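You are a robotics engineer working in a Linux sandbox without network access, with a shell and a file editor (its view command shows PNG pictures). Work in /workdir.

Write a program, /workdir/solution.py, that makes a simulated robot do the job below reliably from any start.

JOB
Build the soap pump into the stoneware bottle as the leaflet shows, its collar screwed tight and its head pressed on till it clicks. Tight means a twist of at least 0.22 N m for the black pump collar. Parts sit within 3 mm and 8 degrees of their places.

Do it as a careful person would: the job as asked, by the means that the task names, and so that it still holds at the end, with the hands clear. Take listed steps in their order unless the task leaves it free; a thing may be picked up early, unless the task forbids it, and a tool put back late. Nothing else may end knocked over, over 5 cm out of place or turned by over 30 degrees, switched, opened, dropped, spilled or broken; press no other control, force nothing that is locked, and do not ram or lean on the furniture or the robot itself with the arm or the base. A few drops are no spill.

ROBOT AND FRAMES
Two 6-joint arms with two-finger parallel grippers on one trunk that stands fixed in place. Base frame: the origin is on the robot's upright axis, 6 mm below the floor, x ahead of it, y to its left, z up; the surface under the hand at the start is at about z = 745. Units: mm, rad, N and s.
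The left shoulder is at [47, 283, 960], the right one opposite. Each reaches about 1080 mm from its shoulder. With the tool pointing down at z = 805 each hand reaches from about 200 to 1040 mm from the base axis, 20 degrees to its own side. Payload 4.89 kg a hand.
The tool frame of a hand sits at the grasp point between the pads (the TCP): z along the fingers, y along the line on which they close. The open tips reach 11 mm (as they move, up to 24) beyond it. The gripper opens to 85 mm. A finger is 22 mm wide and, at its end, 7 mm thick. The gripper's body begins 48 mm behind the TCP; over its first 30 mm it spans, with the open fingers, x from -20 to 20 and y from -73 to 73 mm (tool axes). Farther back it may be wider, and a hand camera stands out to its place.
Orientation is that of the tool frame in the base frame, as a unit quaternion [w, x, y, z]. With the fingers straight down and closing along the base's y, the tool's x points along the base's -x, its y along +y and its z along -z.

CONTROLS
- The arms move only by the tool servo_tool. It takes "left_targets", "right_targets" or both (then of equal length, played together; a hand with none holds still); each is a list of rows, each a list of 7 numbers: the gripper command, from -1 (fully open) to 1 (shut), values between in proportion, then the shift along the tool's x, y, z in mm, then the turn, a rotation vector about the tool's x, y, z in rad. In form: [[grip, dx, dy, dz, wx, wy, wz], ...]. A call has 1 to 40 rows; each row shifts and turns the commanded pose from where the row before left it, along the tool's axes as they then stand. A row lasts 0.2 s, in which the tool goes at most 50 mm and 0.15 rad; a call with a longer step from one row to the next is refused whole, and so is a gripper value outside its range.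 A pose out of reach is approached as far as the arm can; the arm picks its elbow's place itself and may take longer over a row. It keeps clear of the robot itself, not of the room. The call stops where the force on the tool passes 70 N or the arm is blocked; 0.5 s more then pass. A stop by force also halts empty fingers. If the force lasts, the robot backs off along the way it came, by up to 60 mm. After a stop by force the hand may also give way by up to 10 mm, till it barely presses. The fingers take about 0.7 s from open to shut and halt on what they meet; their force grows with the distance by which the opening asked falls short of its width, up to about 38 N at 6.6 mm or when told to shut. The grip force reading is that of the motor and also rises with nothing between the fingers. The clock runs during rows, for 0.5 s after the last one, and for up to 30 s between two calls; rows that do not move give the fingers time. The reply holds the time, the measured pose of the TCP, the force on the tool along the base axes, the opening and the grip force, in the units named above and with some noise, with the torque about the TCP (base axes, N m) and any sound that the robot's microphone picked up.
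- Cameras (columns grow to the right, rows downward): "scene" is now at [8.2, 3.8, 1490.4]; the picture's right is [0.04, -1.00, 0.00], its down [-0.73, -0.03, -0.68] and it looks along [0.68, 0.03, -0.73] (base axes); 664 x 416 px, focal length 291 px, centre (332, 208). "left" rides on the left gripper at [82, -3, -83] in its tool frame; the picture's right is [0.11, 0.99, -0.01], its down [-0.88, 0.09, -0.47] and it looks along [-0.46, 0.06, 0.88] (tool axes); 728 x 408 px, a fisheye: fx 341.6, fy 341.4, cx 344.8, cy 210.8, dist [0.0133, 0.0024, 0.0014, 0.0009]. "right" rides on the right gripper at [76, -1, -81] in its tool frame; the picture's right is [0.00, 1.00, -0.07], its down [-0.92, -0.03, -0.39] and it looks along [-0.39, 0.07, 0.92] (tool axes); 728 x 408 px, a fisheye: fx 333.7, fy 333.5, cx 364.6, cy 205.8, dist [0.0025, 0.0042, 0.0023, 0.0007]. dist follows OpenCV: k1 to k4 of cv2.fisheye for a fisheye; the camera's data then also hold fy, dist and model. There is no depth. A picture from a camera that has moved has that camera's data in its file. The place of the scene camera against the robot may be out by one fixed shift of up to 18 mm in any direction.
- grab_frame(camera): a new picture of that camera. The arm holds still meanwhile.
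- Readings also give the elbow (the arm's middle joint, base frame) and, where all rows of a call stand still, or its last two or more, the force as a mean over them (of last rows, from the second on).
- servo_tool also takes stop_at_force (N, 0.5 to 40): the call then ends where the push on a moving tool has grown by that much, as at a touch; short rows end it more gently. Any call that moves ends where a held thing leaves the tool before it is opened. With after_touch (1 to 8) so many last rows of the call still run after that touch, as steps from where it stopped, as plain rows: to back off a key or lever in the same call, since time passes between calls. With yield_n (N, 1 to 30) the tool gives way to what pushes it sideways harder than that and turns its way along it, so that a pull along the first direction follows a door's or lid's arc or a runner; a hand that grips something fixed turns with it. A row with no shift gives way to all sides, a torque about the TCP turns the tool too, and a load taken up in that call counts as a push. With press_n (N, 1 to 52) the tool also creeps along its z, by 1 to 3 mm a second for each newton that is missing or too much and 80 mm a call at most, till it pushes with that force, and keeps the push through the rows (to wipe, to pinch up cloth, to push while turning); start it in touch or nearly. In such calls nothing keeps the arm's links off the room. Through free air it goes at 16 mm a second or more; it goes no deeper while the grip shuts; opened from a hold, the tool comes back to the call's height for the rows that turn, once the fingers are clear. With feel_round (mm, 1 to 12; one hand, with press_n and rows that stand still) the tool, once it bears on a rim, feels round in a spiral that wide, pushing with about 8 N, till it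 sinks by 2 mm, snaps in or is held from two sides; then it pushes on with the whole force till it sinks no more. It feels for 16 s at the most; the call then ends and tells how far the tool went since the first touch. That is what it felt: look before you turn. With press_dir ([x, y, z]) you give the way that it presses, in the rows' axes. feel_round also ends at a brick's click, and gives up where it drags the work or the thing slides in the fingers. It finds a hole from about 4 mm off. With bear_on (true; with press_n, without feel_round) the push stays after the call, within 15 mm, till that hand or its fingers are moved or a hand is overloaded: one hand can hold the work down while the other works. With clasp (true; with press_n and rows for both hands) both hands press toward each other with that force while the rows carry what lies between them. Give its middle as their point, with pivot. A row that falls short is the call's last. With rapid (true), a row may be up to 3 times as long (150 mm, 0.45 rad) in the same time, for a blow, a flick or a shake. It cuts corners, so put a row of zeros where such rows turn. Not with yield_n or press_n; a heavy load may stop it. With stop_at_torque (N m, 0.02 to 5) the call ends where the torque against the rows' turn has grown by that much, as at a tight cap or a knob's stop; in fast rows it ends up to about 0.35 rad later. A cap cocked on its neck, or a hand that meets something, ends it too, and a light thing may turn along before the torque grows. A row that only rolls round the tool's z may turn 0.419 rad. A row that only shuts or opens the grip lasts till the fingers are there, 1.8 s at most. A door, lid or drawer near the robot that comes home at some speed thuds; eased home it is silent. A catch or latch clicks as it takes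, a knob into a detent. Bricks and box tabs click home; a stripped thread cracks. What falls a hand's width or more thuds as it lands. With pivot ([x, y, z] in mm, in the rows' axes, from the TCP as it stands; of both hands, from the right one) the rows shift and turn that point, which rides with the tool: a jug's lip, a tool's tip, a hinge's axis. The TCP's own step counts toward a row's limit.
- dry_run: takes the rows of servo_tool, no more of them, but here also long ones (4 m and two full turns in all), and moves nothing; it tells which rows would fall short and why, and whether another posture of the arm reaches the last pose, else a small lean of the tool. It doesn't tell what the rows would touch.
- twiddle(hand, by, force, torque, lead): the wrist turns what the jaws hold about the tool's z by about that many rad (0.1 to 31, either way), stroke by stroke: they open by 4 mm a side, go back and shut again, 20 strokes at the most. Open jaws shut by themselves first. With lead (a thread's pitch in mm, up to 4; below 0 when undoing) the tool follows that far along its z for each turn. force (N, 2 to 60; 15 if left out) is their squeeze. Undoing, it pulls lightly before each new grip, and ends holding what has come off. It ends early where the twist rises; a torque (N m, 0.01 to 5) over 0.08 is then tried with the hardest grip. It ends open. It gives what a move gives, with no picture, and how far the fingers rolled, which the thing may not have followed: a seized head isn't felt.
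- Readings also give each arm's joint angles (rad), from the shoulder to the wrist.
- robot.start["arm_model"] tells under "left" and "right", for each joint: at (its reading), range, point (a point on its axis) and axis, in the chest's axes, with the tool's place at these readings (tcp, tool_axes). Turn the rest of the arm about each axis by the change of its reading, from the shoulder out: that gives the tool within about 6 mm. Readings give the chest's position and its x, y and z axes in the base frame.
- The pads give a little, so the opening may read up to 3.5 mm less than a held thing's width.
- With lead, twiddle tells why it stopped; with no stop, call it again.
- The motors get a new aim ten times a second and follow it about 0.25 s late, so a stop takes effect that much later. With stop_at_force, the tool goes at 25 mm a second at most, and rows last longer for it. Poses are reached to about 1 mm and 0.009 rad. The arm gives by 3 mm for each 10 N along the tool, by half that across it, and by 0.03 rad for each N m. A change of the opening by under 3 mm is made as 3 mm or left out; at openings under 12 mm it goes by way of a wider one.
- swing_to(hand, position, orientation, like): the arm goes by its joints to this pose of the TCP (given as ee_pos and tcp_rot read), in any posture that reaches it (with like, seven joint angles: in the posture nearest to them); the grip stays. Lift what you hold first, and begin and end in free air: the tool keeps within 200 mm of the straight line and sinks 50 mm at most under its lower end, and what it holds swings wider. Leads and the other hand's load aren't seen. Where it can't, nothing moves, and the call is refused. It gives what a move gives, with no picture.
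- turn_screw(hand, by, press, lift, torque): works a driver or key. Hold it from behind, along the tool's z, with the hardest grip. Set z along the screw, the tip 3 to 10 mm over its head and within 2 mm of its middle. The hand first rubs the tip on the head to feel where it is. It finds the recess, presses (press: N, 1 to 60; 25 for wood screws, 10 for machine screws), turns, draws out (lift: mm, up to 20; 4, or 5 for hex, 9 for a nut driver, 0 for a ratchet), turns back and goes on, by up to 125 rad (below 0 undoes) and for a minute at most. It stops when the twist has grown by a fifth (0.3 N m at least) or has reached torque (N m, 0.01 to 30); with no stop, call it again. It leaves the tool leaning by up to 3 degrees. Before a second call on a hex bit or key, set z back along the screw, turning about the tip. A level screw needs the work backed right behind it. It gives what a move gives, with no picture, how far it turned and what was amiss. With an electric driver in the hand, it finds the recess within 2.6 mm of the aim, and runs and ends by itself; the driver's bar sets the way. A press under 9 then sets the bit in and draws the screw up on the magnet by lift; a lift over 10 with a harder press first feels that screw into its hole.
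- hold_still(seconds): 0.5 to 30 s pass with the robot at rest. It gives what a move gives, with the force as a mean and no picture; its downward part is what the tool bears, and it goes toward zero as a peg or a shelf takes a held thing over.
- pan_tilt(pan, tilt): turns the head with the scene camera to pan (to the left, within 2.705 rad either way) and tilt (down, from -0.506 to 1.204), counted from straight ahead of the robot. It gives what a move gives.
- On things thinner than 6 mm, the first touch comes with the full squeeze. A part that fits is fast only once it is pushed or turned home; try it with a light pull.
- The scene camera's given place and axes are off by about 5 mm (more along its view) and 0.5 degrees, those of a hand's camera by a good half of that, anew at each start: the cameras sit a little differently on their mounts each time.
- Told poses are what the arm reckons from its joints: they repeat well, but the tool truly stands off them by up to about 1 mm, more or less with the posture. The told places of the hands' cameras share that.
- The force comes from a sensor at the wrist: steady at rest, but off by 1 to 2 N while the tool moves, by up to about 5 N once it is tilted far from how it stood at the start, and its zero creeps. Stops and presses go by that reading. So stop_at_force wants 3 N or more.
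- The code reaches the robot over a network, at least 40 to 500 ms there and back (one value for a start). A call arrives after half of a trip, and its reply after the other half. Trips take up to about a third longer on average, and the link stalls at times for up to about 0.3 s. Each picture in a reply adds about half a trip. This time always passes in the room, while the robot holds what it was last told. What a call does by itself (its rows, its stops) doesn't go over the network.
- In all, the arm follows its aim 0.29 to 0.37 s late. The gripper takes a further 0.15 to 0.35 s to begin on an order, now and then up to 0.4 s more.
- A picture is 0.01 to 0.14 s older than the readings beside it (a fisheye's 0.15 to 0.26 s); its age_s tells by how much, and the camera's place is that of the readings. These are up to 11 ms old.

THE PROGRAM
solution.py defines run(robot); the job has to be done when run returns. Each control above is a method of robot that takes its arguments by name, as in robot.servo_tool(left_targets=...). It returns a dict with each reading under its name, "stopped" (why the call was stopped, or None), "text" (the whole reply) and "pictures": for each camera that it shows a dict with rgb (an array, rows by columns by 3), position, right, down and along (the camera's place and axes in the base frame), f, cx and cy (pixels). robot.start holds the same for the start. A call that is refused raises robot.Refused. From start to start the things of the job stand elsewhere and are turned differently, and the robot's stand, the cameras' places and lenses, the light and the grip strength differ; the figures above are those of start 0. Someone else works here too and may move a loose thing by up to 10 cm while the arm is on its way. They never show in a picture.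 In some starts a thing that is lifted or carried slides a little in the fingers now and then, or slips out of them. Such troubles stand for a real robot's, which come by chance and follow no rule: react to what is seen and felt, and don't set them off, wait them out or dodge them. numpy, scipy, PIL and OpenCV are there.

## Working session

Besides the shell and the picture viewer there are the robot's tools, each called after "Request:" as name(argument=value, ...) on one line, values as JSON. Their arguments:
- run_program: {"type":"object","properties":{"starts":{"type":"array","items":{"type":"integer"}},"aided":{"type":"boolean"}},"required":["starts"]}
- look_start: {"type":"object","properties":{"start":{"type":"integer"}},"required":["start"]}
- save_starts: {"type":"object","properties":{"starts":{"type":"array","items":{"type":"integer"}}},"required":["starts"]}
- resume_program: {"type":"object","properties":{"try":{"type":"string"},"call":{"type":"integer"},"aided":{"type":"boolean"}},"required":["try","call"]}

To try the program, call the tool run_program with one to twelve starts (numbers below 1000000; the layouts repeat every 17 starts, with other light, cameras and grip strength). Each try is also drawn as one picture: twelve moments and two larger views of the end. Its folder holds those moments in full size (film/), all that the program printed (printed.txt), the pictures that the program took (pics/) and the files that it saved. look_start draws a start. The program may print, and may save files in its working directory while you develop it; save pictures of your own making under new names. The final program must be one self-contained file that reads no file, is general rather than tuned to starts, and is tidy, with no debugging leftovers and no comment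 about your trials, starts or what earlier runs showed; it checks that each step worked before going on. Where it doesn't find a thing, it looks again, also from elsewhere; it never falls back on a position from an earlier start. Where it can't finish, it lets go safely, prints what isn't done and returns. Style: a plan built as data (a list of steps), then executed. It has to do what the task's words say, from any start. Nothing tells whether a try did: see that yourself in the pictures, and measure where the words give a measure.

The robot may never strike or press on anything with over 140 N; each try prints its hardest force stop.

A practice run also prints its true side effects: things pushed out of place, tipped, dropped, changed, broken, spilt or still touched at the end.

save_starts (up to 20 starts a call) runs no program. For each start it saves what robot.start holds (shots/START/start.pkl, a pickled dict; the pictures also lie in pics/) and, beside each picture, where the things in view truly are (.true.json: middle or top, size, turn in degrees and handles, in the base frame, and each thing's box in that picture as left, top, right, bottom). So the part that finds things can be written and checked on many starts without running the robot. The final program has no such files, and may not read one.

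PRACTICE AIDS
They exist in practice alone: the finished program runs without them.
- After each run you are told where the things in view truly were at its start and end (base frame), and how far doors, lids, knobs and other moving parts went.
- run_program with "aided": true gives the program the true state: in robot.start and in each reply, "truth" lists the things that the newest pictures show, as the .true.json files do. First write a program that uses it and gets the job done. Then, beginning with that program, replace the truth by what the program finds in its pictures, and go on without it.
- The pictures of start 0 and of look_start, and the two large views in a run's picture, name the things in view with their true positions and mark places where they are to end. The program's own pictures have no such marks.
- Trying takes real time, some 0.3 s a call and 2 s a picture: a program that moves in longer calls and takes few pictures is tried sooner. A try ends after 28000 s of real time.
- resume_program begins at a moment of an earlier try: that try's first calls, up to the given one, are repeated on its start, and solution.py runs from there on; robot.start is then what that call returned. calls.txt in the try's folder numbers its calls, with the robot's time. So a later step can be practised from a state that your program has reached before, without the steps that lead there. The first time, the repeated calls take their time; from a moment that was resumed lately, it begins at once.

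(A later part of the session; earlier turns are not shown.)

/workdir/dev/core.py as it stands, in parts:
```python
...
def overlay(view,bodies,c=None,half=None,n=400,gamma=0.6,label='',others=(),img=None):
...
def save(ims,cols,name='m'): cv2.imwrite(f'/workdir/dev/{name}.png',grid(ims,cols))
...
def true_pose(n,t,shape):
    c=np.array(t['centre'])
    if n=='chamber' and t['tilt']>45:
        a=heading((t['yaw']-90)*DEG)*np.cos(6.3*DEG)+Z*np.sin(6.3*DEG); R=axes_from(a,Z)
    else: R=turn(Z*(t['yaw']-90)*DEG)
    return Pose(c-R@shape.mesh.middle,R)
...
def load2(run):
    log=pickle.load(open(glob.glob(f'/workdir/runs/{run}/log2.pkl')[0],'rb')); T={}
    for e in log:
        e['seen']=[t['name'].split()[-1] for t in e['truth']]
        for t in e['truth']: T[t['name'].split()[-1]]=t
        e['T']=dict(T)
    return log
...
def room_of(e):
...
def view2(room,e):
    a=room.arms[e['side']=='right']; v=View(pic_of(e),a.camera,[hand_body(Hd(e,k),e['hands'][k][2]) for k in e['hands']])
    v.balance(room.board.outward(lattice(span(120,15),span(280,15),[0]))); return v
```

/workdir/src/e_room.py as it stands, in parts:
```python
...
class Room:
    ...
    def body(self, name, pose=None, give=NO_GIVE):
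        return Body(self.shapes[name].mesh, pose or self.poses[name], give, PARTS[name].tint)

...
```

```bash
cd /workdir && sed -E 's/Hold\(name=.([a-z]+).*\)\)/\1/' runs/025_start5/trace.txt | grep -v 'try_at\|calibrate\|track_bottle' | cut -c1-170 | head -150
```

```text
   0     0 survey 
  23    28   spot bottle #8 -> P[641.7 -76.9 754.8] tilt 0.0 az 171 m0.46 | err [-0.4  0.1 -0.2] tilt 0/0 yaw -1.2
  23    28   spot collar #8 -> P[ 805.8 -158.9  754.8] tilt 0.0 az 2 m0.57 | err [-0.2  0.1  0.5] tilt 0/0
  23    28   spot seal #8 -> P[ 572.4 -138.   754.8] tilt 0.0 az -5 m0.64 | err [ 0.4 -0.  -0.4] tilt 0/0
  23    28   spot chamber #8 -> P[877.9 110.6 757.7] tilt 83.6 az -62 m0.54 | err [-0.6  0.9  1.1] tilt 84/83
  23    28   spot head #8 -> P[ 534.8 -313.4  754.8] tilt 0.0 az 96 m0.33 | err [1.  0.  0.5] tilt 0/0 yaw 0.1
  23    28   spot sleeve #8 -> P[ 505.2 -160.4  746. ] tilt 0.0 az 8 m0.52 | err [ 0.2  0.6 -0.3] tilt 0/0
  23    28   spot spring #8 -> P[ 649.8 -202.3  754.8] tilt 0.0 az 10 m0.13 | err [-0.2 -0.3  0.4] tilt 0/0
  23    28   spot ball #8 -> P[637.3 110.  767. ] tilt 0.0 az -8 m0.50 | err [-0.7  0.   0.2] tilt 0/0
  23    28   spot piston #8 -> P[746.4 138.5 754.8] tilt 0.0 az -1 m0.39 | err [-0.6 -0.5 -0.2] tilt 0/0
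  23    28   search ()
  23    28 install seal
  23    28   fetch seal
  27    48     track seal #9 -> True m0.74 | err [-0.3  0.1 -0.4] tilt 0/0
  27    48     take right seal
  31    57     take right seal #9 -> None m0.74 opening 16.0
  31    57   set_in right
  37    68     track_load right #11 -> 0.60 m0.60 inhand [-0.8  0.  29.2] rel [-0.3 -0.2] h 154.6 tilt 0.1 | err [-0.1 -0.1 -0.1] tilt 0/0
  42    72     track_load right #13 -> 0.59 m0.58 inhand [-1.   0.2 29.8] rel [0.1 1.2] h 142.4 tilt 0.1 | err [0.3 0.2 0. ] tilt 0/0
  42    72     lower_in right [0. 0. 0.]
  45    78       STOP stopped in row 3 (right hand): the force on the tool changed by as much as was asked; the commanded pose now l
  46    79     lower_in right [0. 0. 0.] #13 -> True m0.58 rel [-0.   0.1] h 136.2 tilt 0.4 [ 0.1  0.1 -0.2]
  48    82   inspect right seal
  52    85     spot_on_bottle seal #15 -> P[641.4 -76.9 887.6] tilt 0.7 az 170 m0.67 rel [0.3 0.3] h 136.5 tilt 0.7 | err [-0.6  0.   0.3] tilt 1/0
  52    85 press_home seal 20 (25 48)
  56    94   STOP stopped in row 14 (right hand): the force on the tool changed by as much as was asked; the commanded pose now 
  59   100   STOP stopped in row 4 (right hand): the held thing left the tool; the commanded pose is now the measured one
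  60   102   inspect right seal
  64   104     spot_on_bottle seal #17 -> P[642.3 -76.3 881.9] tilt 0.6 az 178 m0.71 rel [ 0.3 -0. ] h 130.7 tilt 0.6 | err [ 0.3 -0.3 -0.3] tilt 1/0
  64   104 install chamber
  64   104   fetch chamber
  69   117     track chamber #18 -> True m0.72 | err [0.3 0.2 1.1] tilt 84/83
  69   117     take left chamber
  73   125     take left chamber #18 -> None m0.72 opening 32.8
  73   125   set_in left
  80   141     track_load left #20 -> 0.44 m0.43 inhand [99.2  1.2 90.5] rel [ 1.9 -2.2] h 156.9 tilt 0.9 | err [ 0.   0.4 -1. ] tilt 1/1
  85   145     track_load left #22 -> 0.43 m0.43 inhand [98.5  1.2 91.1] rel [1.1 0.9] h 145.5 tilt 0.5 | err [-0.2 -0.4 -0.1] tilt 0/0
  89   148     track_load left #24 -> 0.43 m0.43 inhand [98.5  1.1 91.2] rel [1.4 1.4] h 145.4 tilt 0.4 | err [-0.2 -0.6 -0.2] tilt 0/0
  94   157     track_load left #26 -> 0.24 m0.24 inhand [96.6  0.6 93.7] rel [ 2.1 -3.6] h 74.1 tilt 2.2 | err [-0.1 -1.6  0.4] tilt 2/0
  99   161     track_load left #28 -> 0.26 m0.24 inhand [96.5  0.9 93.6] rel [-0.1  0.6] h 73.7 tilt 0.5 | err [ 0.3 -1.3  0.1] tilt 0/3
  99   161     lower_in left [0. 0. 0.]
 102   170     lower_in left [0. 0. 0.] #28 -> True m0.24 rel [-0.1  0.4] h 29.1 tilt 0.3 [ 3.  -1.8 -0.3]
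 104   174   inspect left chamber
 108   177     spot_on_bottle chamber #30 -> P[641.5 -76.1 771.4] tilt 0.3 az 173 m0.35 rel [-0.6  0.2] h 17.1 tilt 0.3 | err [-0.2  0.9  0. ] tilt 0/0
 108   177 press_home chamber 14 (20 40)
 108   177 install ball
 108   177   fetch ball
 113   190     track ball #31 -> True m0.32 | err [-2.9 -0.8  0.2] tilt 0/0
 113   190     take left ball
 117   199     take left ball #31 -> None m0.32 opening 10.4
 117   199   set_in left
 123   211     track_load left #33 -> 0.34 m0.30 inhand [-1.5 -1.4 26.7] rel [ 0.6 -1.1] h 170.1 tilt 0.3 | err [-2.   1.3 -0.5] tilt 0/26
 128   216     track_load left #35 -> 0.23 m0.26 inhand [-2.8 -3.6 26.8] rel [-1.3 -1.7] h 157.5 tilt 0.3 | err [-2.7 -1.5 -0.7] tilt 0/26
 133   220     track_load left #37 -> 0.14 m0.15 inhand [-2.6 -4.1 27.2] rel [-0.2 -0.5] h 155.9 tilt 0.3 | err [-3.9 -0.9 -1.4] tilt 0/26
 133   220 PRINT let the ball into the chamber: the ball does not sit in the fingers as it should
 133   220 clear_hands 
 135   224   put_down left
 138   240     STOP stopped in row 20 (left hand): the force on the tool changed by as much as was asked; the commanded pose now l
 142   252 install ball
 142   252   fetch ball
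 142   252     search (ball) [611.1  44.9 780.8]
 157   276       spot ball #41 -> P[637.3 110.  767. ] tilt 0.0 az -8 m0.55 | err [29.3 65.  12.2] tilt 0/26
 161   285     track ball #42 -> True m0.36 | err [25.7 66.1 12.2] tilt 0/26
 161   285     take left ball
 164   292 PRINT let the ball into the chamber: the fingers did not close on the ball
 164   292 clear_hands 
 167   299 install ball
 167   299   fetch ball
 171   307     track ball #43 -> True m0.33 | err [28.  65.6 12.2] tilt 0/26
 171   307     take left ball
 174   313 PRINT let the ball into the chamber: the fingers did not close on the ball
 174   313 clear_hands 
 177   321 install ball
 177   321   fetch ball
 181   329     track ball #44 -> True m0.32 | err [24.7 66.3 12.2] tilt 0/26
 181   329     take left ball
 184   336 PRINT let the ball into the chamber: the fingers did not close on the ball
 184   336 clear_hands 
 187   343 install ball
 187   343   fetch ball
 191   351     track ball #45 -> True m0.36 | err [25.  66.4 12.2] tilt 0/26
 191   351     take left ball
 194   358 PRINT let the ball into the chamber: the fingers did not close on the ball
 194   358 clear_hands 
 197   365 install ball
 197   365   fetch ball
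 201   373     track ball #46 -> True m0.41 | err [27.8 65.5 12.2] tilt 0/26
 201   373     take left ball
 204   379 PRINT let the ball into the chamber: the fingers did not close on the ball
 204   379 clear_hands 
 207   386 PRINT Not done: let the ball into the chamber; set the spring on the ball; set the blue piston on the spring; press the piston home; set the black collar over 
```

```bash
cd /workdir && cat dev/ov.py; cat dev/t14.py; ls runs/025_start5 | head; head -30 runs/025_start5/calls.txt | cut -c1-200
```

```text
from core import *
# ov.py run:idx[:name] ...   idx = second picture of a pair
ims=[]
for arg in sys.argv[1:]:
    run,i,*n=arg.split(':'); log=load2(run); i=int(i); room=room_of(log[i]); views=[view2(room,e) for e in log[i-1:i+1]]
    arm=room.arms[log[i-1]['side']=='right']; c0=views[1].carrier.p
    ok=track_bottle(room,views); T=log[i]['T']; msg=''
    if arm.load: msg=track_load(room,arm,views)
    if n: room.poses[n[0]]=spot_on_bottle(room,n[0],views)
    print(arg,ok,msg,room.body('bottle').middle-T['bottle']['centre'],views[1].carrier.p-c0)
    bs=room.bodies()[6:]
    for v in views:
        ims.append(overlay(v,bs,room.over_bottle(100).p,85,420,.6,arg)); ims.append(overlay(v,bs,room.over_bottle(150).p,35,420,.6))
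save(ims,4)
from core import *
import json
class Rb: pass
def true_room(s):
    rb=Rb(); rb.start=pickle.load(open(f'../shots/{s}/start.pkl','rb')); T={}
    for k in (s,s+17,s+34):
        U={t['name'].split()[-1]:t for f in glob.glob(f'../shots/{k}/pics/*.true.json') for t in json.load(open(f))['things']}
        d=np.median([np.subtract(T[n]['centre'],U[n]['centre']) for n in T if n in U],0) if T else np.zeros(3)
        for n,t in U.items(): T.setdefault(n,dict(t,centre=t['centre']+d,foot_top_z=t['foot_top_z']+d[2]))
    room=Room(rb); b=T['bottle']; k=(b['foot_top_z'][1]-b['foot_top_z'][0])/137.8
    R=turn(Z*(b['yaw']+90)*DEG)
    room.furnish(Body(board_mesh(),Pose(np.array([*b['centre'][:2],b['foot_top_z'][0]])+R@X*55*k,R),size=k))
    for n in PARTS:
        if n in T: room.poses[n]=true_pose(n,T[n],room.shapes[n])
    room.poses['ball']=room.ball_stand
    return room
if __name__=='__main__':
  for s in map(int,sys.argv[1:]):
    room=true_room(s); out=[]; t0=time.time()
    for a in room.arms: a.pose=a.parking
    for n in list(PARTS)[1:]:
        try:
            a,h=choose_hold(room,n); hand=hand_for(room,h); H=h.pose.inverse()
            out.append('%s:%s%d/%d'%(n,a.side[0],angle_between(hand.z,-Z)/DEG+.5,np.sign(-H.x[2])*(angle_between(H.z,-Z)/DEG+.5)))
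            if setting_axes(room,a,h) is None:
                a.load=h; room.poses.pop(n); r=next(resting_places(room,a),None); a.load=None
                out.append('RELAY@%d'%h.height)
                if r:
                    room.poses[n]=r@h.pose; a,h=choose_hold(room,n); out.append('%s ok=%s'%(room.board.inward(r.p).round(),setting_axes(room,a,h) is not None))
        except Trouble as t: out.append(n+':NONE')
        room.poses[n]=room.over_bottle(PARTS[n].seat); room.built.append(n)
        if n=='collar':
            sh=screwing_holds(room); out.append('hold %d'%len(sh)+(' %s %s %s'%(sh[0][0].side[0],sh[0][1].p.round(),sh[0][1].x[2].round(2)) if sh else ''))
    print(s,' '.join(out),'%.0fs'%(time.time()-t0))
calls.txt
film
film.png
log2.pkl
pics
printed.txt
solution.py
trace.txt
1 0.1 s grab_frame
2 0.2 s grab_frame
3 0.4 s grab_frame
4 3.8 s servo_tool
5 4.9 s hold_still
6 5.0 s grab_frame
7 7.5 s servo_tool
8 8.6 s hold_still
9 8.7 s grab_frame
10 11.0 s servo_tool
11 12.1 s hold_still
12 12.2 s grab_frame
13 15.0 s servo_tool
14 17.2 s servo_tool
15 18.3 s hold_still
16 18.4 s grab_frame
17 20.8 s servo_tool
18 22.1 s hold_still
19 22.2 s grab_frame
20 24.4 s servo_tool
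21 25.5 s hold_still
22 25.6 s grab_frame
23 28.5 s servo_tool
24 43.3 s servo_tool
25 46.9 s servo_tool
26 48.0 s hold_still
27 48.1 s grab_frame
28 51.0 s servo_tool
29 52.7 s servo_tool
30 54.9 s servo_tool
```

```bash
cd /workdir && sed -E 's/Hold\(name=.([a-z]+).*\)\)/\1/' runs/025_start2/trace.txt | grep -v 'try_at\|calibrate\|track_bottle' | sed 's/STOP stopped in row/STOP/; s/the force on the tool changed by as much as was asked.*/force/' | cut -c1-150 | sed -n '30,140p'
```

```text
  63   104   fetch chamber
  68   119     track chamber #18 -> True m0.75 | err [1.3 0.4 1.1] tilt 84/84
  68   119     take right chamber
  72   128     take right chamber #18 -> None m0.75 opening 33.5
  72   128   set_in right
  78   141     track_load right #20 -> 0.28 m0.27 inhand [ 82.   -0.2 113.1] rel [2.4 1.1] h 156.3 tilt 0.6 | err [-0.3  0.3 -0.3] tilt 1/1
  83   145     track_load right #22 -> 0.29 m0.29 inhand [ 81.9   0.2 113.5] rel [0.7 0.4] h 145.7 tilt 0.1 | err [-0.4  1.   0.2] tilt 0/0
  87   148     track_load right #24 -> 0.27 m0.27 inhand [ 82.    0.3 113.6] rel [0.7 0.4] h 145.7 tilt 0.2 | err [-0.4  1.   0.2] tilt 0/0
  92   158     track_load right #26 -> 0.30 m0.29 inhand [ 83.9  -0.1 111.5] rel [-0.9 -3.5] h 73.4 tilt 1.3 | err [ 0.2  1.2 -0.2] tilt 1/2
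  92   158     lower_in right [0. 0. 0.]
  95   167     lower_in right [0. 0. 0.] #26 -> True m0.29 rel [0.3 0.6] h 31.0 tilt 0.3 [ 1.4  2.3 -0.5]
  97   171   inspect right chamber
 101   174     spot_on_bottle chamber #28 -> P[676.8 -65.  772.4] tilt 0.9 az 167 m0.42 rel [-0.3 -0.2] h 14.9 tilt 0.9 | err [-0.5  1.8 -1.9] tilt 1/
 101   174 press_home chamber 14 (20 40)
 101   174 install ball
 101   174   fetch ball
 106   187     track ball #29 -> True m0.41 | err [-0.6  0.8  0.4] tilt 0/0
 106   187     take left ball
 110   196     take left ball #29 -> None m0.41 opening 10.8
 110   196   set_in left
 117   209     track_load left #31 -> 0.33 m0.26 inhand [-0.2 -0.2 27.4] rel [0.4 1.5] h 166.1 tilt 0.1 | err [-0.1  0.4  0.1] tilt 0/5
 122   213     track_load left #33 -> 0.34 m0.38 inhand [ 6.2 -0.6 20.5] rel [-2.   7.1] h 162.1 tilt 0.1 | err [-2.8  5.9  7.1] tilt 0/5
 127   218     track_load left #35 -> 0.37 m0.31 inhand [ 5.7 -0.6 20.5] rel [1.  1.3] h 155.9 tilt 0.1 | err [-3.4  4.8  7. ] tilt 0/5
 127   218     lower_in left [0. 0. 0.]
 128   220       STOP 4 (left hand): force
 129   221     lower_in left [0. 0. 0.] #35 -> False m0.31 rel [0.9 1.7] h 155.4 tilt 0.1 [-0.5  1.1  0.3]
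 134   224     track_load left #37 -> 0.38 m0.38 inhand [ 5.6 -1.  20.9] rel [1. 1.] h 155.0 tilt 0.0 | err [-2.7  5.   7.1] tilt 0/5
 134   224     lower_in left [0. 0. 0.]
 135   226       STOP 4 (left hand): force
 136   227     lower_in left [0. 0. 0.] #37 -> False m0.38 rel [1.1 1.1] h 155.2 tilt 0.0 [-0.8  0.9  1.2]
 141   231     track_load left #39 -> 0.43 m0.43 inhand [ 5.4 -1.  21.2] rel [1.1 0.9] h 154.8 tilt 0.0 | err [-3.5  4.9  5.9] tilt 0/5
 141   231     lower_in left [0.6 0.6 0. ]
 142   233       STOP 4 (left hand): force
 143   234     lower_in left [0.6 0.6 0. ] #39 -> False m0.43 rel [1.4 0.9] h 155.0 tilt 0.1 [-0.7  1.5  0.8]
 148   237     track_load left #41 -> 0.39 m0.31 inhand [ 5.2 -1.  21.4] rel [1.4 1.1] h 154.7 tilt 0.1 | err [-3.1  4.7  5.8] tilt 0/5
 148   237     lower_in left [-0.6  0.6  0. ]
 149   239       STOP 4 (left hand): force
 150   240     lower_in left [-0.6  0.6  0. ] #41 -> False m0.31 rel [1.2 1.2] h 154.4 tilt 0.0 [0.  0.8 0.6]
 155   244     track_load left #43 -> 0.45 m0.45 inhand [ 5.  -1.  21.8] rel [1.4 0.9] h 154.1 tilt 0.0 | err [-3.3  4.7  6.2] tilt 0/5
 155   244     lower_in left [-0.6 -0.6  0. ]
 156   245       STOP 3 (left hand): force
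 157   246     lower_in left [-0.6 -0.6  0. ] #43 -> False m0.45 rel [1.2 0.7] h 154.2 tilt 0.0 [-0.6  1.2  0.4]
 162   250     track_load left #45 -> 0.40 m0.31 inhand [ 4.7 -1.  22. ] rel [1.3 0.5] h 154.0 tilt 0.0 | err [-3.4  4.3  6.1] tilt 0/5
 162   250     lower_in left [ 0.6 -0.6  0. ]
 163   252       STOP 3 (left hand): force
 164   253     lower_in left [ 0.6 -0.6  0. ] #45 -> False m0.31 rel [1.3 0.5] h 153.9 tilt 0.0 [-0.5  1.3  0.1]
 169   256     track_load left #47 -> 0.42 m0.34 inhand [ 4.5 -0.9 22.2] rel [1.4 0.2] h 153.7 tilt 0.0 | err [-3.2  4.1  5.8] tilt 0/5
 169   256     lower_in left [1.3 0.7 0. ]
 170   258       STOP 4 (left hand): force
 171   260     lower_in left [1.3 0.7 0. ] #47 -> False m0.34 rel [2.  0.8] h 153.5 tilt 0.0 [-0.3  0.4  0. ]
 176   263     track_load left #49 -> 0.25 m0.29 inhand [10.5 -1.2 15.7] rel [-0.9  6.2] h 160.2 tilt 0.0 | err [-5.4  9.  12.2] tilt 0/5
 177   265     STOP 3 (left hand): force
 182   268     track_load left #51 -> 0.33 m0.20 inhand [10.2 -1.1 15.6] rel [-1.5  5.8] h 160.5 tilt 0.1 | err [-5.4  8.9 12.5] tilt 0/5
 183   270     STOP 3 (left hand): force
 188   274     track_load left #53 -> 0.31 m0.17 inhand [10.  -1.  15.6] rel [-1.3  5.6] h 160.4 tilt 0.1 | err [-5.1  8.7 12.4] tilt 0/5
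 189   275     STOP 3 (left hand): force
 194   279     track_load left #55 -> 0.33 m0.35 inhand [ 9.9 -0.9 15.7] rel [-1.4  5.6] h 160.2 tilt 0.1 | err [-5.   8.8 12.2] tilt 0/5
 195   280     STOP 3 (left hand): force
 200   284     track_load left #57 -> 0.33 m0.13 inhand [ 9.9 -0.9 15.8] rel [-1.3  5.5] h 160.1 tilt 0.4 | err [-5.8  8.5 12.2] tilt 0/4
 201   286     STOP 3 (left hand): force
 202   287     lower_in left [0.  1.5 0. ]
 203   288       STOP 3 (left hand): force
 204   289     lower_in left [0.  1.5 0. ] #57 -> False m0.13 rel [-1.3  5.4] h 160.3 tilt 0.3 [-0.1  0.8 -0.4]
 209   293     track_load left #59 -> 0.33 m0.25 inhand [ 9.9 -1.  16. ] rel [-1.3  5.1] h 160.1 tilt 0.3 | err [-5.   8.4 12.1] tilt 0/4
 210   294     STOP 3 (left hand): force
 215   298     track_load left #61 -> 0.34 m0.25 inhand [ 9.8 -1.2 16.1] rel [-1.3  5.2] h 159.7 tilt 0.3 | err [-5.   8.4 11.8] tilt 0/4
 216   300     STOP 3 (left hand): force
 221   303     track_load left #63 -> 0.30 m0.30 inhand [ 9.8 -1.1 15.9] rel [-1.3  5.5] h 159.9 tilt 0.3 | err [-5.7  8.3 12. ] tilt 0/5
 222   305     STOP 3 (left hand): force
 227   308     track_load left #65 -> 0.28 m0.23 inhand [ 9.7 -1.1 15.9] rel [-1.3  5.4] h 160.0 tilt 0.3 | err [-5.7  9.  12. ] tilt 0/5
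 228   310     STOP 3 (left hand): force
 233   314     track_load left #67 -> 0.30 m0.27 inhand [ 9.9 -0.9 16. ] rel [-1.3  5.3] h 159.7 tilt 0.3 | err [-5.7  9.  11.8] tilt 0/5
 234   315     STOP 3 (left hand): force
 235   316     lower_in left [-1.3  0.7  0. ]
 236   318       STOP 4 (left hand): force
 237   319     lower_in left [-1.3  0.7  0. ] #67 -> False m0.27 rel [-1.1  5.8] h 159.9 tilt 0.3 [ 0.2  0.5 -0.1]
 242   322     track_load left #69 -> 0.37 m0.41 inhand [ 4.8 -0.9 21.8] rel [1.1 1.1] h 153.9 tilt 0.3 | err [-3.4  3.9  6.1] tilt 0/4
 242   322     lower_in left [-1.3 -0.7  0. ]
 243   324       STOP 3 (left hand): force
 244   325     lower_in left [-1.3 -0.7  0. ] #69 -> False m0.41 rel [0.8 0.6] h 153.8 tilt 0.1 [-0.4  0.8  0.4]
 249   329     track_load left #71 -> 0.25 m0.26 inhand [ 5.1 -3.9 22.2] rel [-2.  -0.4] h 153.4 tilt 0.1 | err [-5.5  3.4  5.5] tilt 0/5
 254   333     track_load left #73 -> 0.27 m0.28 inhand [ 5.3 -4.2 22.3] rel [0.9 2. ] h 154.7 tilt 0.3 | err [-6.4  3.6  4.8] tilt 0/4
 254   333     lower_in left [-0.  -1.5  0. ]
 255   335       STOP 4 (left hand): force
 256   336     lower_in left [-0.  -1.5  0. ] #73 -> False m0.28 rel [0.5 1.5] h 154.5 tilt 0.3 [-1.2  0.4  0.5]
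 261   339     track_load left #75 -> 0.24 m0.28 inhand [-0.8 -4.1 29.4] rel [ 3.2 -4.1] h 147.4 tilt 0.3 | err [-3.  -2.5 -1.4] tilt 0/4
 266   344     track_load left #77 -> 0.26 m0.04 inhand [-0.9 -3.9 29.4] rel [1.4 1.3] h 154.8 tilt 0.3 | err [-2.8 -2.1 -2.1] tilt 0/5
 266   344     lower_in left [ 1.3 -0.8  0. ]
 269   348     lower_in left [ 1.3 -0.8  0. ] #77 -> True m0.04 rel [-0.3 -0.1] h 146.4 tilt 0.3 [0.1 0.7 0.3]
 271   352   inspect left ball
 277   361     light_in_bore  #79 -> (0.28 0.02) m0.41 
 277   361 install spring
 277   361   fetch spring
 282   374     track spring #80 -> True m0.54 | err [-1.8  0.3  0.6] tilt 0/0
 282   374     take right spring
 286   382     take right spring #80 -> None m0.54 opening 16.4
 286   382   set_in right
 293   395     track_load right #82 -> 0.36 m0.37 inhand [-2.5  1.1 42.6] rel [1.7 3.5] h 164.6 tilt 3.4 | err [-0.5  0.5  0. ] tilt 3/1
 298   400     track_load right #84 -> 0.34 m0.34 inhand [-3.1  0.7 43.3] rel [1.3 2. ] h 154.2 tilt 2.2 | err [-1.1  0.8 -1.3] tilt 2/4
 303   403     track_load right #86 -> 0.32 m0.30 inhand [-3.2  0.7 44.1] rel [1.3 1.8] h 154.5 tilt 0.4 | err [-0.8  1.7 -1.9] tilt 0/5
 303   403     lower_in right [0. 0. 0.]
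 306   410       STOP 7 (right hand): force
 307   411     lower_in right [0. 0. 0.] #86 -> True m0.30 rel [1.1 0.8] h 141.1 tilt 0.4 [-0.9  0.8  0.2]
 309   414   inspect right spring
 315   423     light_in_bore  #88 -> (0.21 0.15) m0.41 
 315   423 install piston
 315   423   fetch piston
 320   437     track piston #89 -> True m0.61 | err [-0.4 -0.3  0.1] tilt 0/0
 320   437     take left piston
 324   446     take left piston #89 -> None m0.61 opening 10.8
 324   446   set_in left
```

```bash
cd /workdir && for d in runs/023* runs/024* runs/025*; do echo $d $(stat -c '%y' $d/printed.txt | cut -c12-19) $(stat -c '%y' $d/solution.py | cut -c12-19) $(tail -1 $d/calls.txt) $(tail -1 $d/printed.txt | cut -c1-80); done; sed -E 's/Hold\(name=.([a-z]+).*\)\)/\1/' runs/025_start2/trace.txt | grep -v 'try_at\|calibrate\|track_bottle' | sed 's/STOP stopped in row/STOP/; s/the force on the tool changed by as much as was asked.*/force/' | cut -c1-150 | sed -n '141,215p'
```

```text
runs/023_start5 17:58:34 17:51:57 341 544.2 s servo_tool piston [ 1. 0. 155.] tilt 0 yaw -130.0 [126. 183.] bottle [644.0, -75.0, 822
runs/024_start0 18:00:44 18:00:41 2 0.4 s grab_frame KeyError: 'board'
runs/024_start1 18:01:03 18:01:02 78 124.1 s servo_tool
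runs/024_start10 18:00:44 18:00:42 2 0.2 s grab_frame KeyError: 'board'
runs/024_start11 18:01:27 18:01:26 78 124.9 s servo_tool
runs/024_start12 18:00:42 18:00:39 2 0.3 s grab_frame KeyError: 'board'
runs/024_start2 18:01:02 18:01:01 78 107.8 s servo_tool
runs/024_start3 18:01:05 18:01:02 2 0.4 s grab_frame KeyError: 'board'
runs/024_start4 18:01:27 18:01:26 78 136.0 s servo_tool
runs/024_start6 18:01:22 18:01:21 78 127.9 s servo_tool
runs/024_start7 18:00:44 18:00:41 2 0.5 s grab_frame KeyError: 'board'
runs/024_start8 18:01:28 18:01:26 2 0.1 s grab_frame KeyError: 'board'
runs/024_start9 18:01:02 18:01:00 2 0.7 s grab_frame KeyError: 'board'
runs/025_start2 19:20:55 18:45:45 648 1039.3 s servo_tool calls 648 pics 144 t 1039 real 2109 cpu 67
runs/025_start5 18:52:33 18:45:46 207 386.4 s servo_tool calls 207 pics 47 t 386 real 407 cpu 40
 331   458     track_load left #91 -> 0.55 m0.55 inhand [-1.   0.2 62.6] rel [1.8 2. ] h 165.9 tilt 1.6 | err [ 0.4 -0.1  0.9] tilt 2/0
 336   463     track_load left #93 -> 0.52 m0.52 inhand [-1.   0.  62.9] rel [1.6 1.5] h 154.8 tilt 0.4 | err [-0.5 -0.2 -0. ] tilt 0/2
 336   463     lower_in left [0. 0. 0.]
 339   470     lower_in left [0. 0. 0.] #93 -> True m0.52 rel [ 0.5 -0.1] h 130.9 tilt 0.2 [ 1.  -0.2  4.7]
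 341   475   inspect left piston
 345   477     spot_on_bottle piston #95 -> P[679.7 -68.7 886.9] tilt 0.9 az 165 m0.58 rel [ 0.7 -1.2] h 130.8 tilt 0.9 | err [ 0.4 -0.4  0.3] tilt 1/
 345   477 press_home piston 0 (15)
 345   477 install collar
 345   477   fetch collar
 350   489     track collar #96 -> True m0.53 | err [-0.7  0.1  0.6] tilt 0/0
 350   489     take right collar
 354   498     take right collar #96 -> None m0.53 opening 44.5
 354   498   set_in right
 361   513     track_load right #98 -> 0.52 m0.53 inhand [-0.1  0.5 30.8] rel [ 0.1 -0.6] h 204.4 tilt 1.7 | err [-0.7  0.6  0.4] tilt 2/0
 366   517     track_load right #100 -> 0.50 m0.49 inhand [-0.1  0.3 31. ] rel [ 0.4 -1.3] h 192.9 tilt 0.5 | err [-0.6  0.8  0.1] tilt 1/2
 366   517     lower_in right [0. 0. 0.]
 369   529     lower_in right [0. 0. 0.] #100 -> True m0.49 rel [1.3 0.5] h 134.7 tilt 0.5 [-1.1 -0.7  7.8]
 371   533   inspect right collar
 375   536     spot_on_bottle collar #102 -> P[679.3 -67.2 890.6] tilt 1.3 az 152 m0.63 rel [0.1 0. ] h 134.6 tilt 1.3 | err [-0.5  0.   0.5] tilt 1/0
 375   536 screw_collar 
 375   536   steady_bottle 
 387   567   inspect left collar
 391   570     spot_on_bottle collar #105 -> P[680.2 -67.9 891.1] tilt 2.9 az 169 m0.47 rel [-0.2 -0. ] h 135.0 tilt 2.9 | err [-0.2 -0.2  0.9] tilt 3
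 413   602   screw_stroke left #105 -> False m0.47 [680.4 -68.3 917.5] [0.4 4.3 6.3] 0.03 roll 2.4
 415   613   inspect left collar
 419   615     spot_on_bottle collar #107 -> P[680.2 -68.2 887.9] tilt 3.2 az 167 m0.43 rel [-0.2  0.3] h 131.8 tilt 3.2 | err [-0.2  0.5 -0.2] tilt 3
 441   646   screw_stroke left #107 -> False m0.43 [681.7 -67.6 915. ] [1.8 2.9 5.1] 0.01 roll 2.4
 443   657   inspect left collar
 447   659     spot_on_bottle collar #109 -> P[681.  -68.3 885.4] tilt 3.4 az 163 m0.42 rel [-0.2 -0.1] h 129.4 tilt 3.4 | err [-0.3 -0.4 -0.7] tilt 3
 470   691   screw_stroke left #109 -> False m0.42 [681.2 -66.9 911.8] [-1.   2.2  5.3] -0.02 roll 2.6
 472   702   inspect left collar
 476   704     spot_on_bottle collar #111 -> P[681.2 -67.7 882.9] tilt 3.6 az 164 m0.37 rel [-0.  -0.2] h 126.8 tilt 3.6 | err [-0.3  0.1 -0.2] tilt 4
 496   733   screw_stroke left #111 -> True m0.37 [681.8 -66.6 910.2] [0.7 3.1 5.1] 0.46 roll 1.5
 499   744   inspect left collar
 503   747     spot_on_bottle collar #113 -> P[681.2 -67.9 882. ] tilt 3.4 az 167 m0.45 rel [-0.2 -0.2] h 125.9 tilt 3.4 | err [-0.1 -0.1  0.9] tilt 3
 505   752 install sleeve
 505   752   fetch sleeve
 510   767     track sleeve #114 -> True m0.68 | err [-0.2  0.2  0.6] tilt 0/0
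 510   767     take right sleeve
 514   776     take right sleeve #114 -> None m0.68 opening 20.8
 514   776   set_in right
 521   790     track_load right #116 -> 0.62 m0.61 inhand [-0.4  0.1 30.9] rel [ 0.2 -1.9] h 204.2 tilt 1.6 | err [-0.1  0.   0.1] tilt 2/0
 526   794     track_load right #118 -> 0.58 m0.58 inhand [-0.3  0.5 30.9] rel [ 0.6 -0.5] h 193.7 tilt 0.4 | err [ 0.  -0.6 -0.3] tilt 0/2
 526   794     lower_in right [0. 0. 0.]
 529   803     lower_in right [0. 0. 0.] #118 -> True m0.58 rel [0.7 0.3] h 155.5 tilt 0.2 [-1.9  0.4  5.1]
 531   807   inspect right sleeve
 535   810     spot_on_bottle sleeve #120 -> P[681.1 -66.8 910.7] tilt 0.9 az 163 m0.66 rel [0.7 0.3] h 155.0 tilt 0.9 | err [-0.8  0.2 -0.5] tilt 1/0
 535   810 install head
 535   810   fetch head
 540   821     track head #121 -> True m0.59 | err [-0.   0.5  0.6] tilt 0/0 yaw 0.3
 540   821     take right head
 544   829     take right head #121 -> None m0.59 opening 29.6
 544   829   set_in right
 550   842     track_load right #123 -> 0.50 m0.50 inhand [-0.5 -0.1 37.6] rel [ 0.9 -1. ] h 202.9 tilt 1.4 yaw 1.7 | err [ 0.1 -0.4  1.2] tilt 1/0 ya
 550   842 PRINT set the head on, its nozzle over the label: the head sits askew in the fingers
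 550   842 clear_hands 
 552   847   put_down right
 555   859     STOP 21 (right hand): force
 559   869 install head
 559   869   fetch head
 559   869     search (head) [ 675.9 -316.3  795. ]
 574   896       spot head #127 -> P[ 675.4 -317.9  757.7] tilt 0.0 az 179 m0.39 | err [-0.3  0.2  0.6] tilt 0/0 yaw -0.6
 578   905     track head #128 -> True m0.64 | err [0.  0.4 0.6] tilt 0/0 yaw -0.5
 578   905     take right head
 582   914     take right head #128 -> None m0.64 opening 29.6
 582   914   set_in right
 583   915     STOP 5 (right hand): the held thing left the tool; the commanded pose is now the measured one
 583   915 PRINT set the head on, its nozzle over the label: the head has left the fingers
 583   915 clear_hands 
 586   922 install head
 586   922   fetch head
 586   922     search (head) [ 675.9 -316.3  795. ]
 601   949       spot head #132 -> P[ 731.2 -318.6  744.3] tilt 6.4 az -11 m0.54 | err [  0.3   0.4 -11.1] tilt 6/180 yaw 179.5
 605   957     track head #133 -> True m0.51 | err [  0.4   0.6 -11.1] tilt 6/180 yaw 179.6
 605   957     take right head
```

```bash
cd /workdir/dev && cat > t18.py <<'E'
from core import *
ims=[]
for run,i,n in [('025_start2',80,'spring'),('025_start2',81,'spring'),('025_start2',82,'spring'),('025_start2',86,'spring'),('025_start2',29,'ball'),('025_start5',31,'ball'),('025_start5',42,'stand'),('025_start5',38,'stand'),('025_start5',38,'ball'),('025_start5',39,'ball'),('025_start5',40,'ball'),('025_start5',42,'ball'),('025_start5',3,'stand'),('025_start5',4,'stand'),('025_start5',5,'stand')]:
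    log=load2(run); e=log[i]; room=room_of(log[max(i,9)]); v=view2(room,e); T=log[max(i,9)]['T']
    if n=='stand': b=room.body('ball',room.ball_stand)
    else: b=room.body(n,true_pose(n,T[n],room.shapes[n]))
    ims.append(overlay(v,[b],None,22,300,.6,f'{run} {i} {n}'))
save(ims,5)
E
python t18.py
```

```text
(no output)
```

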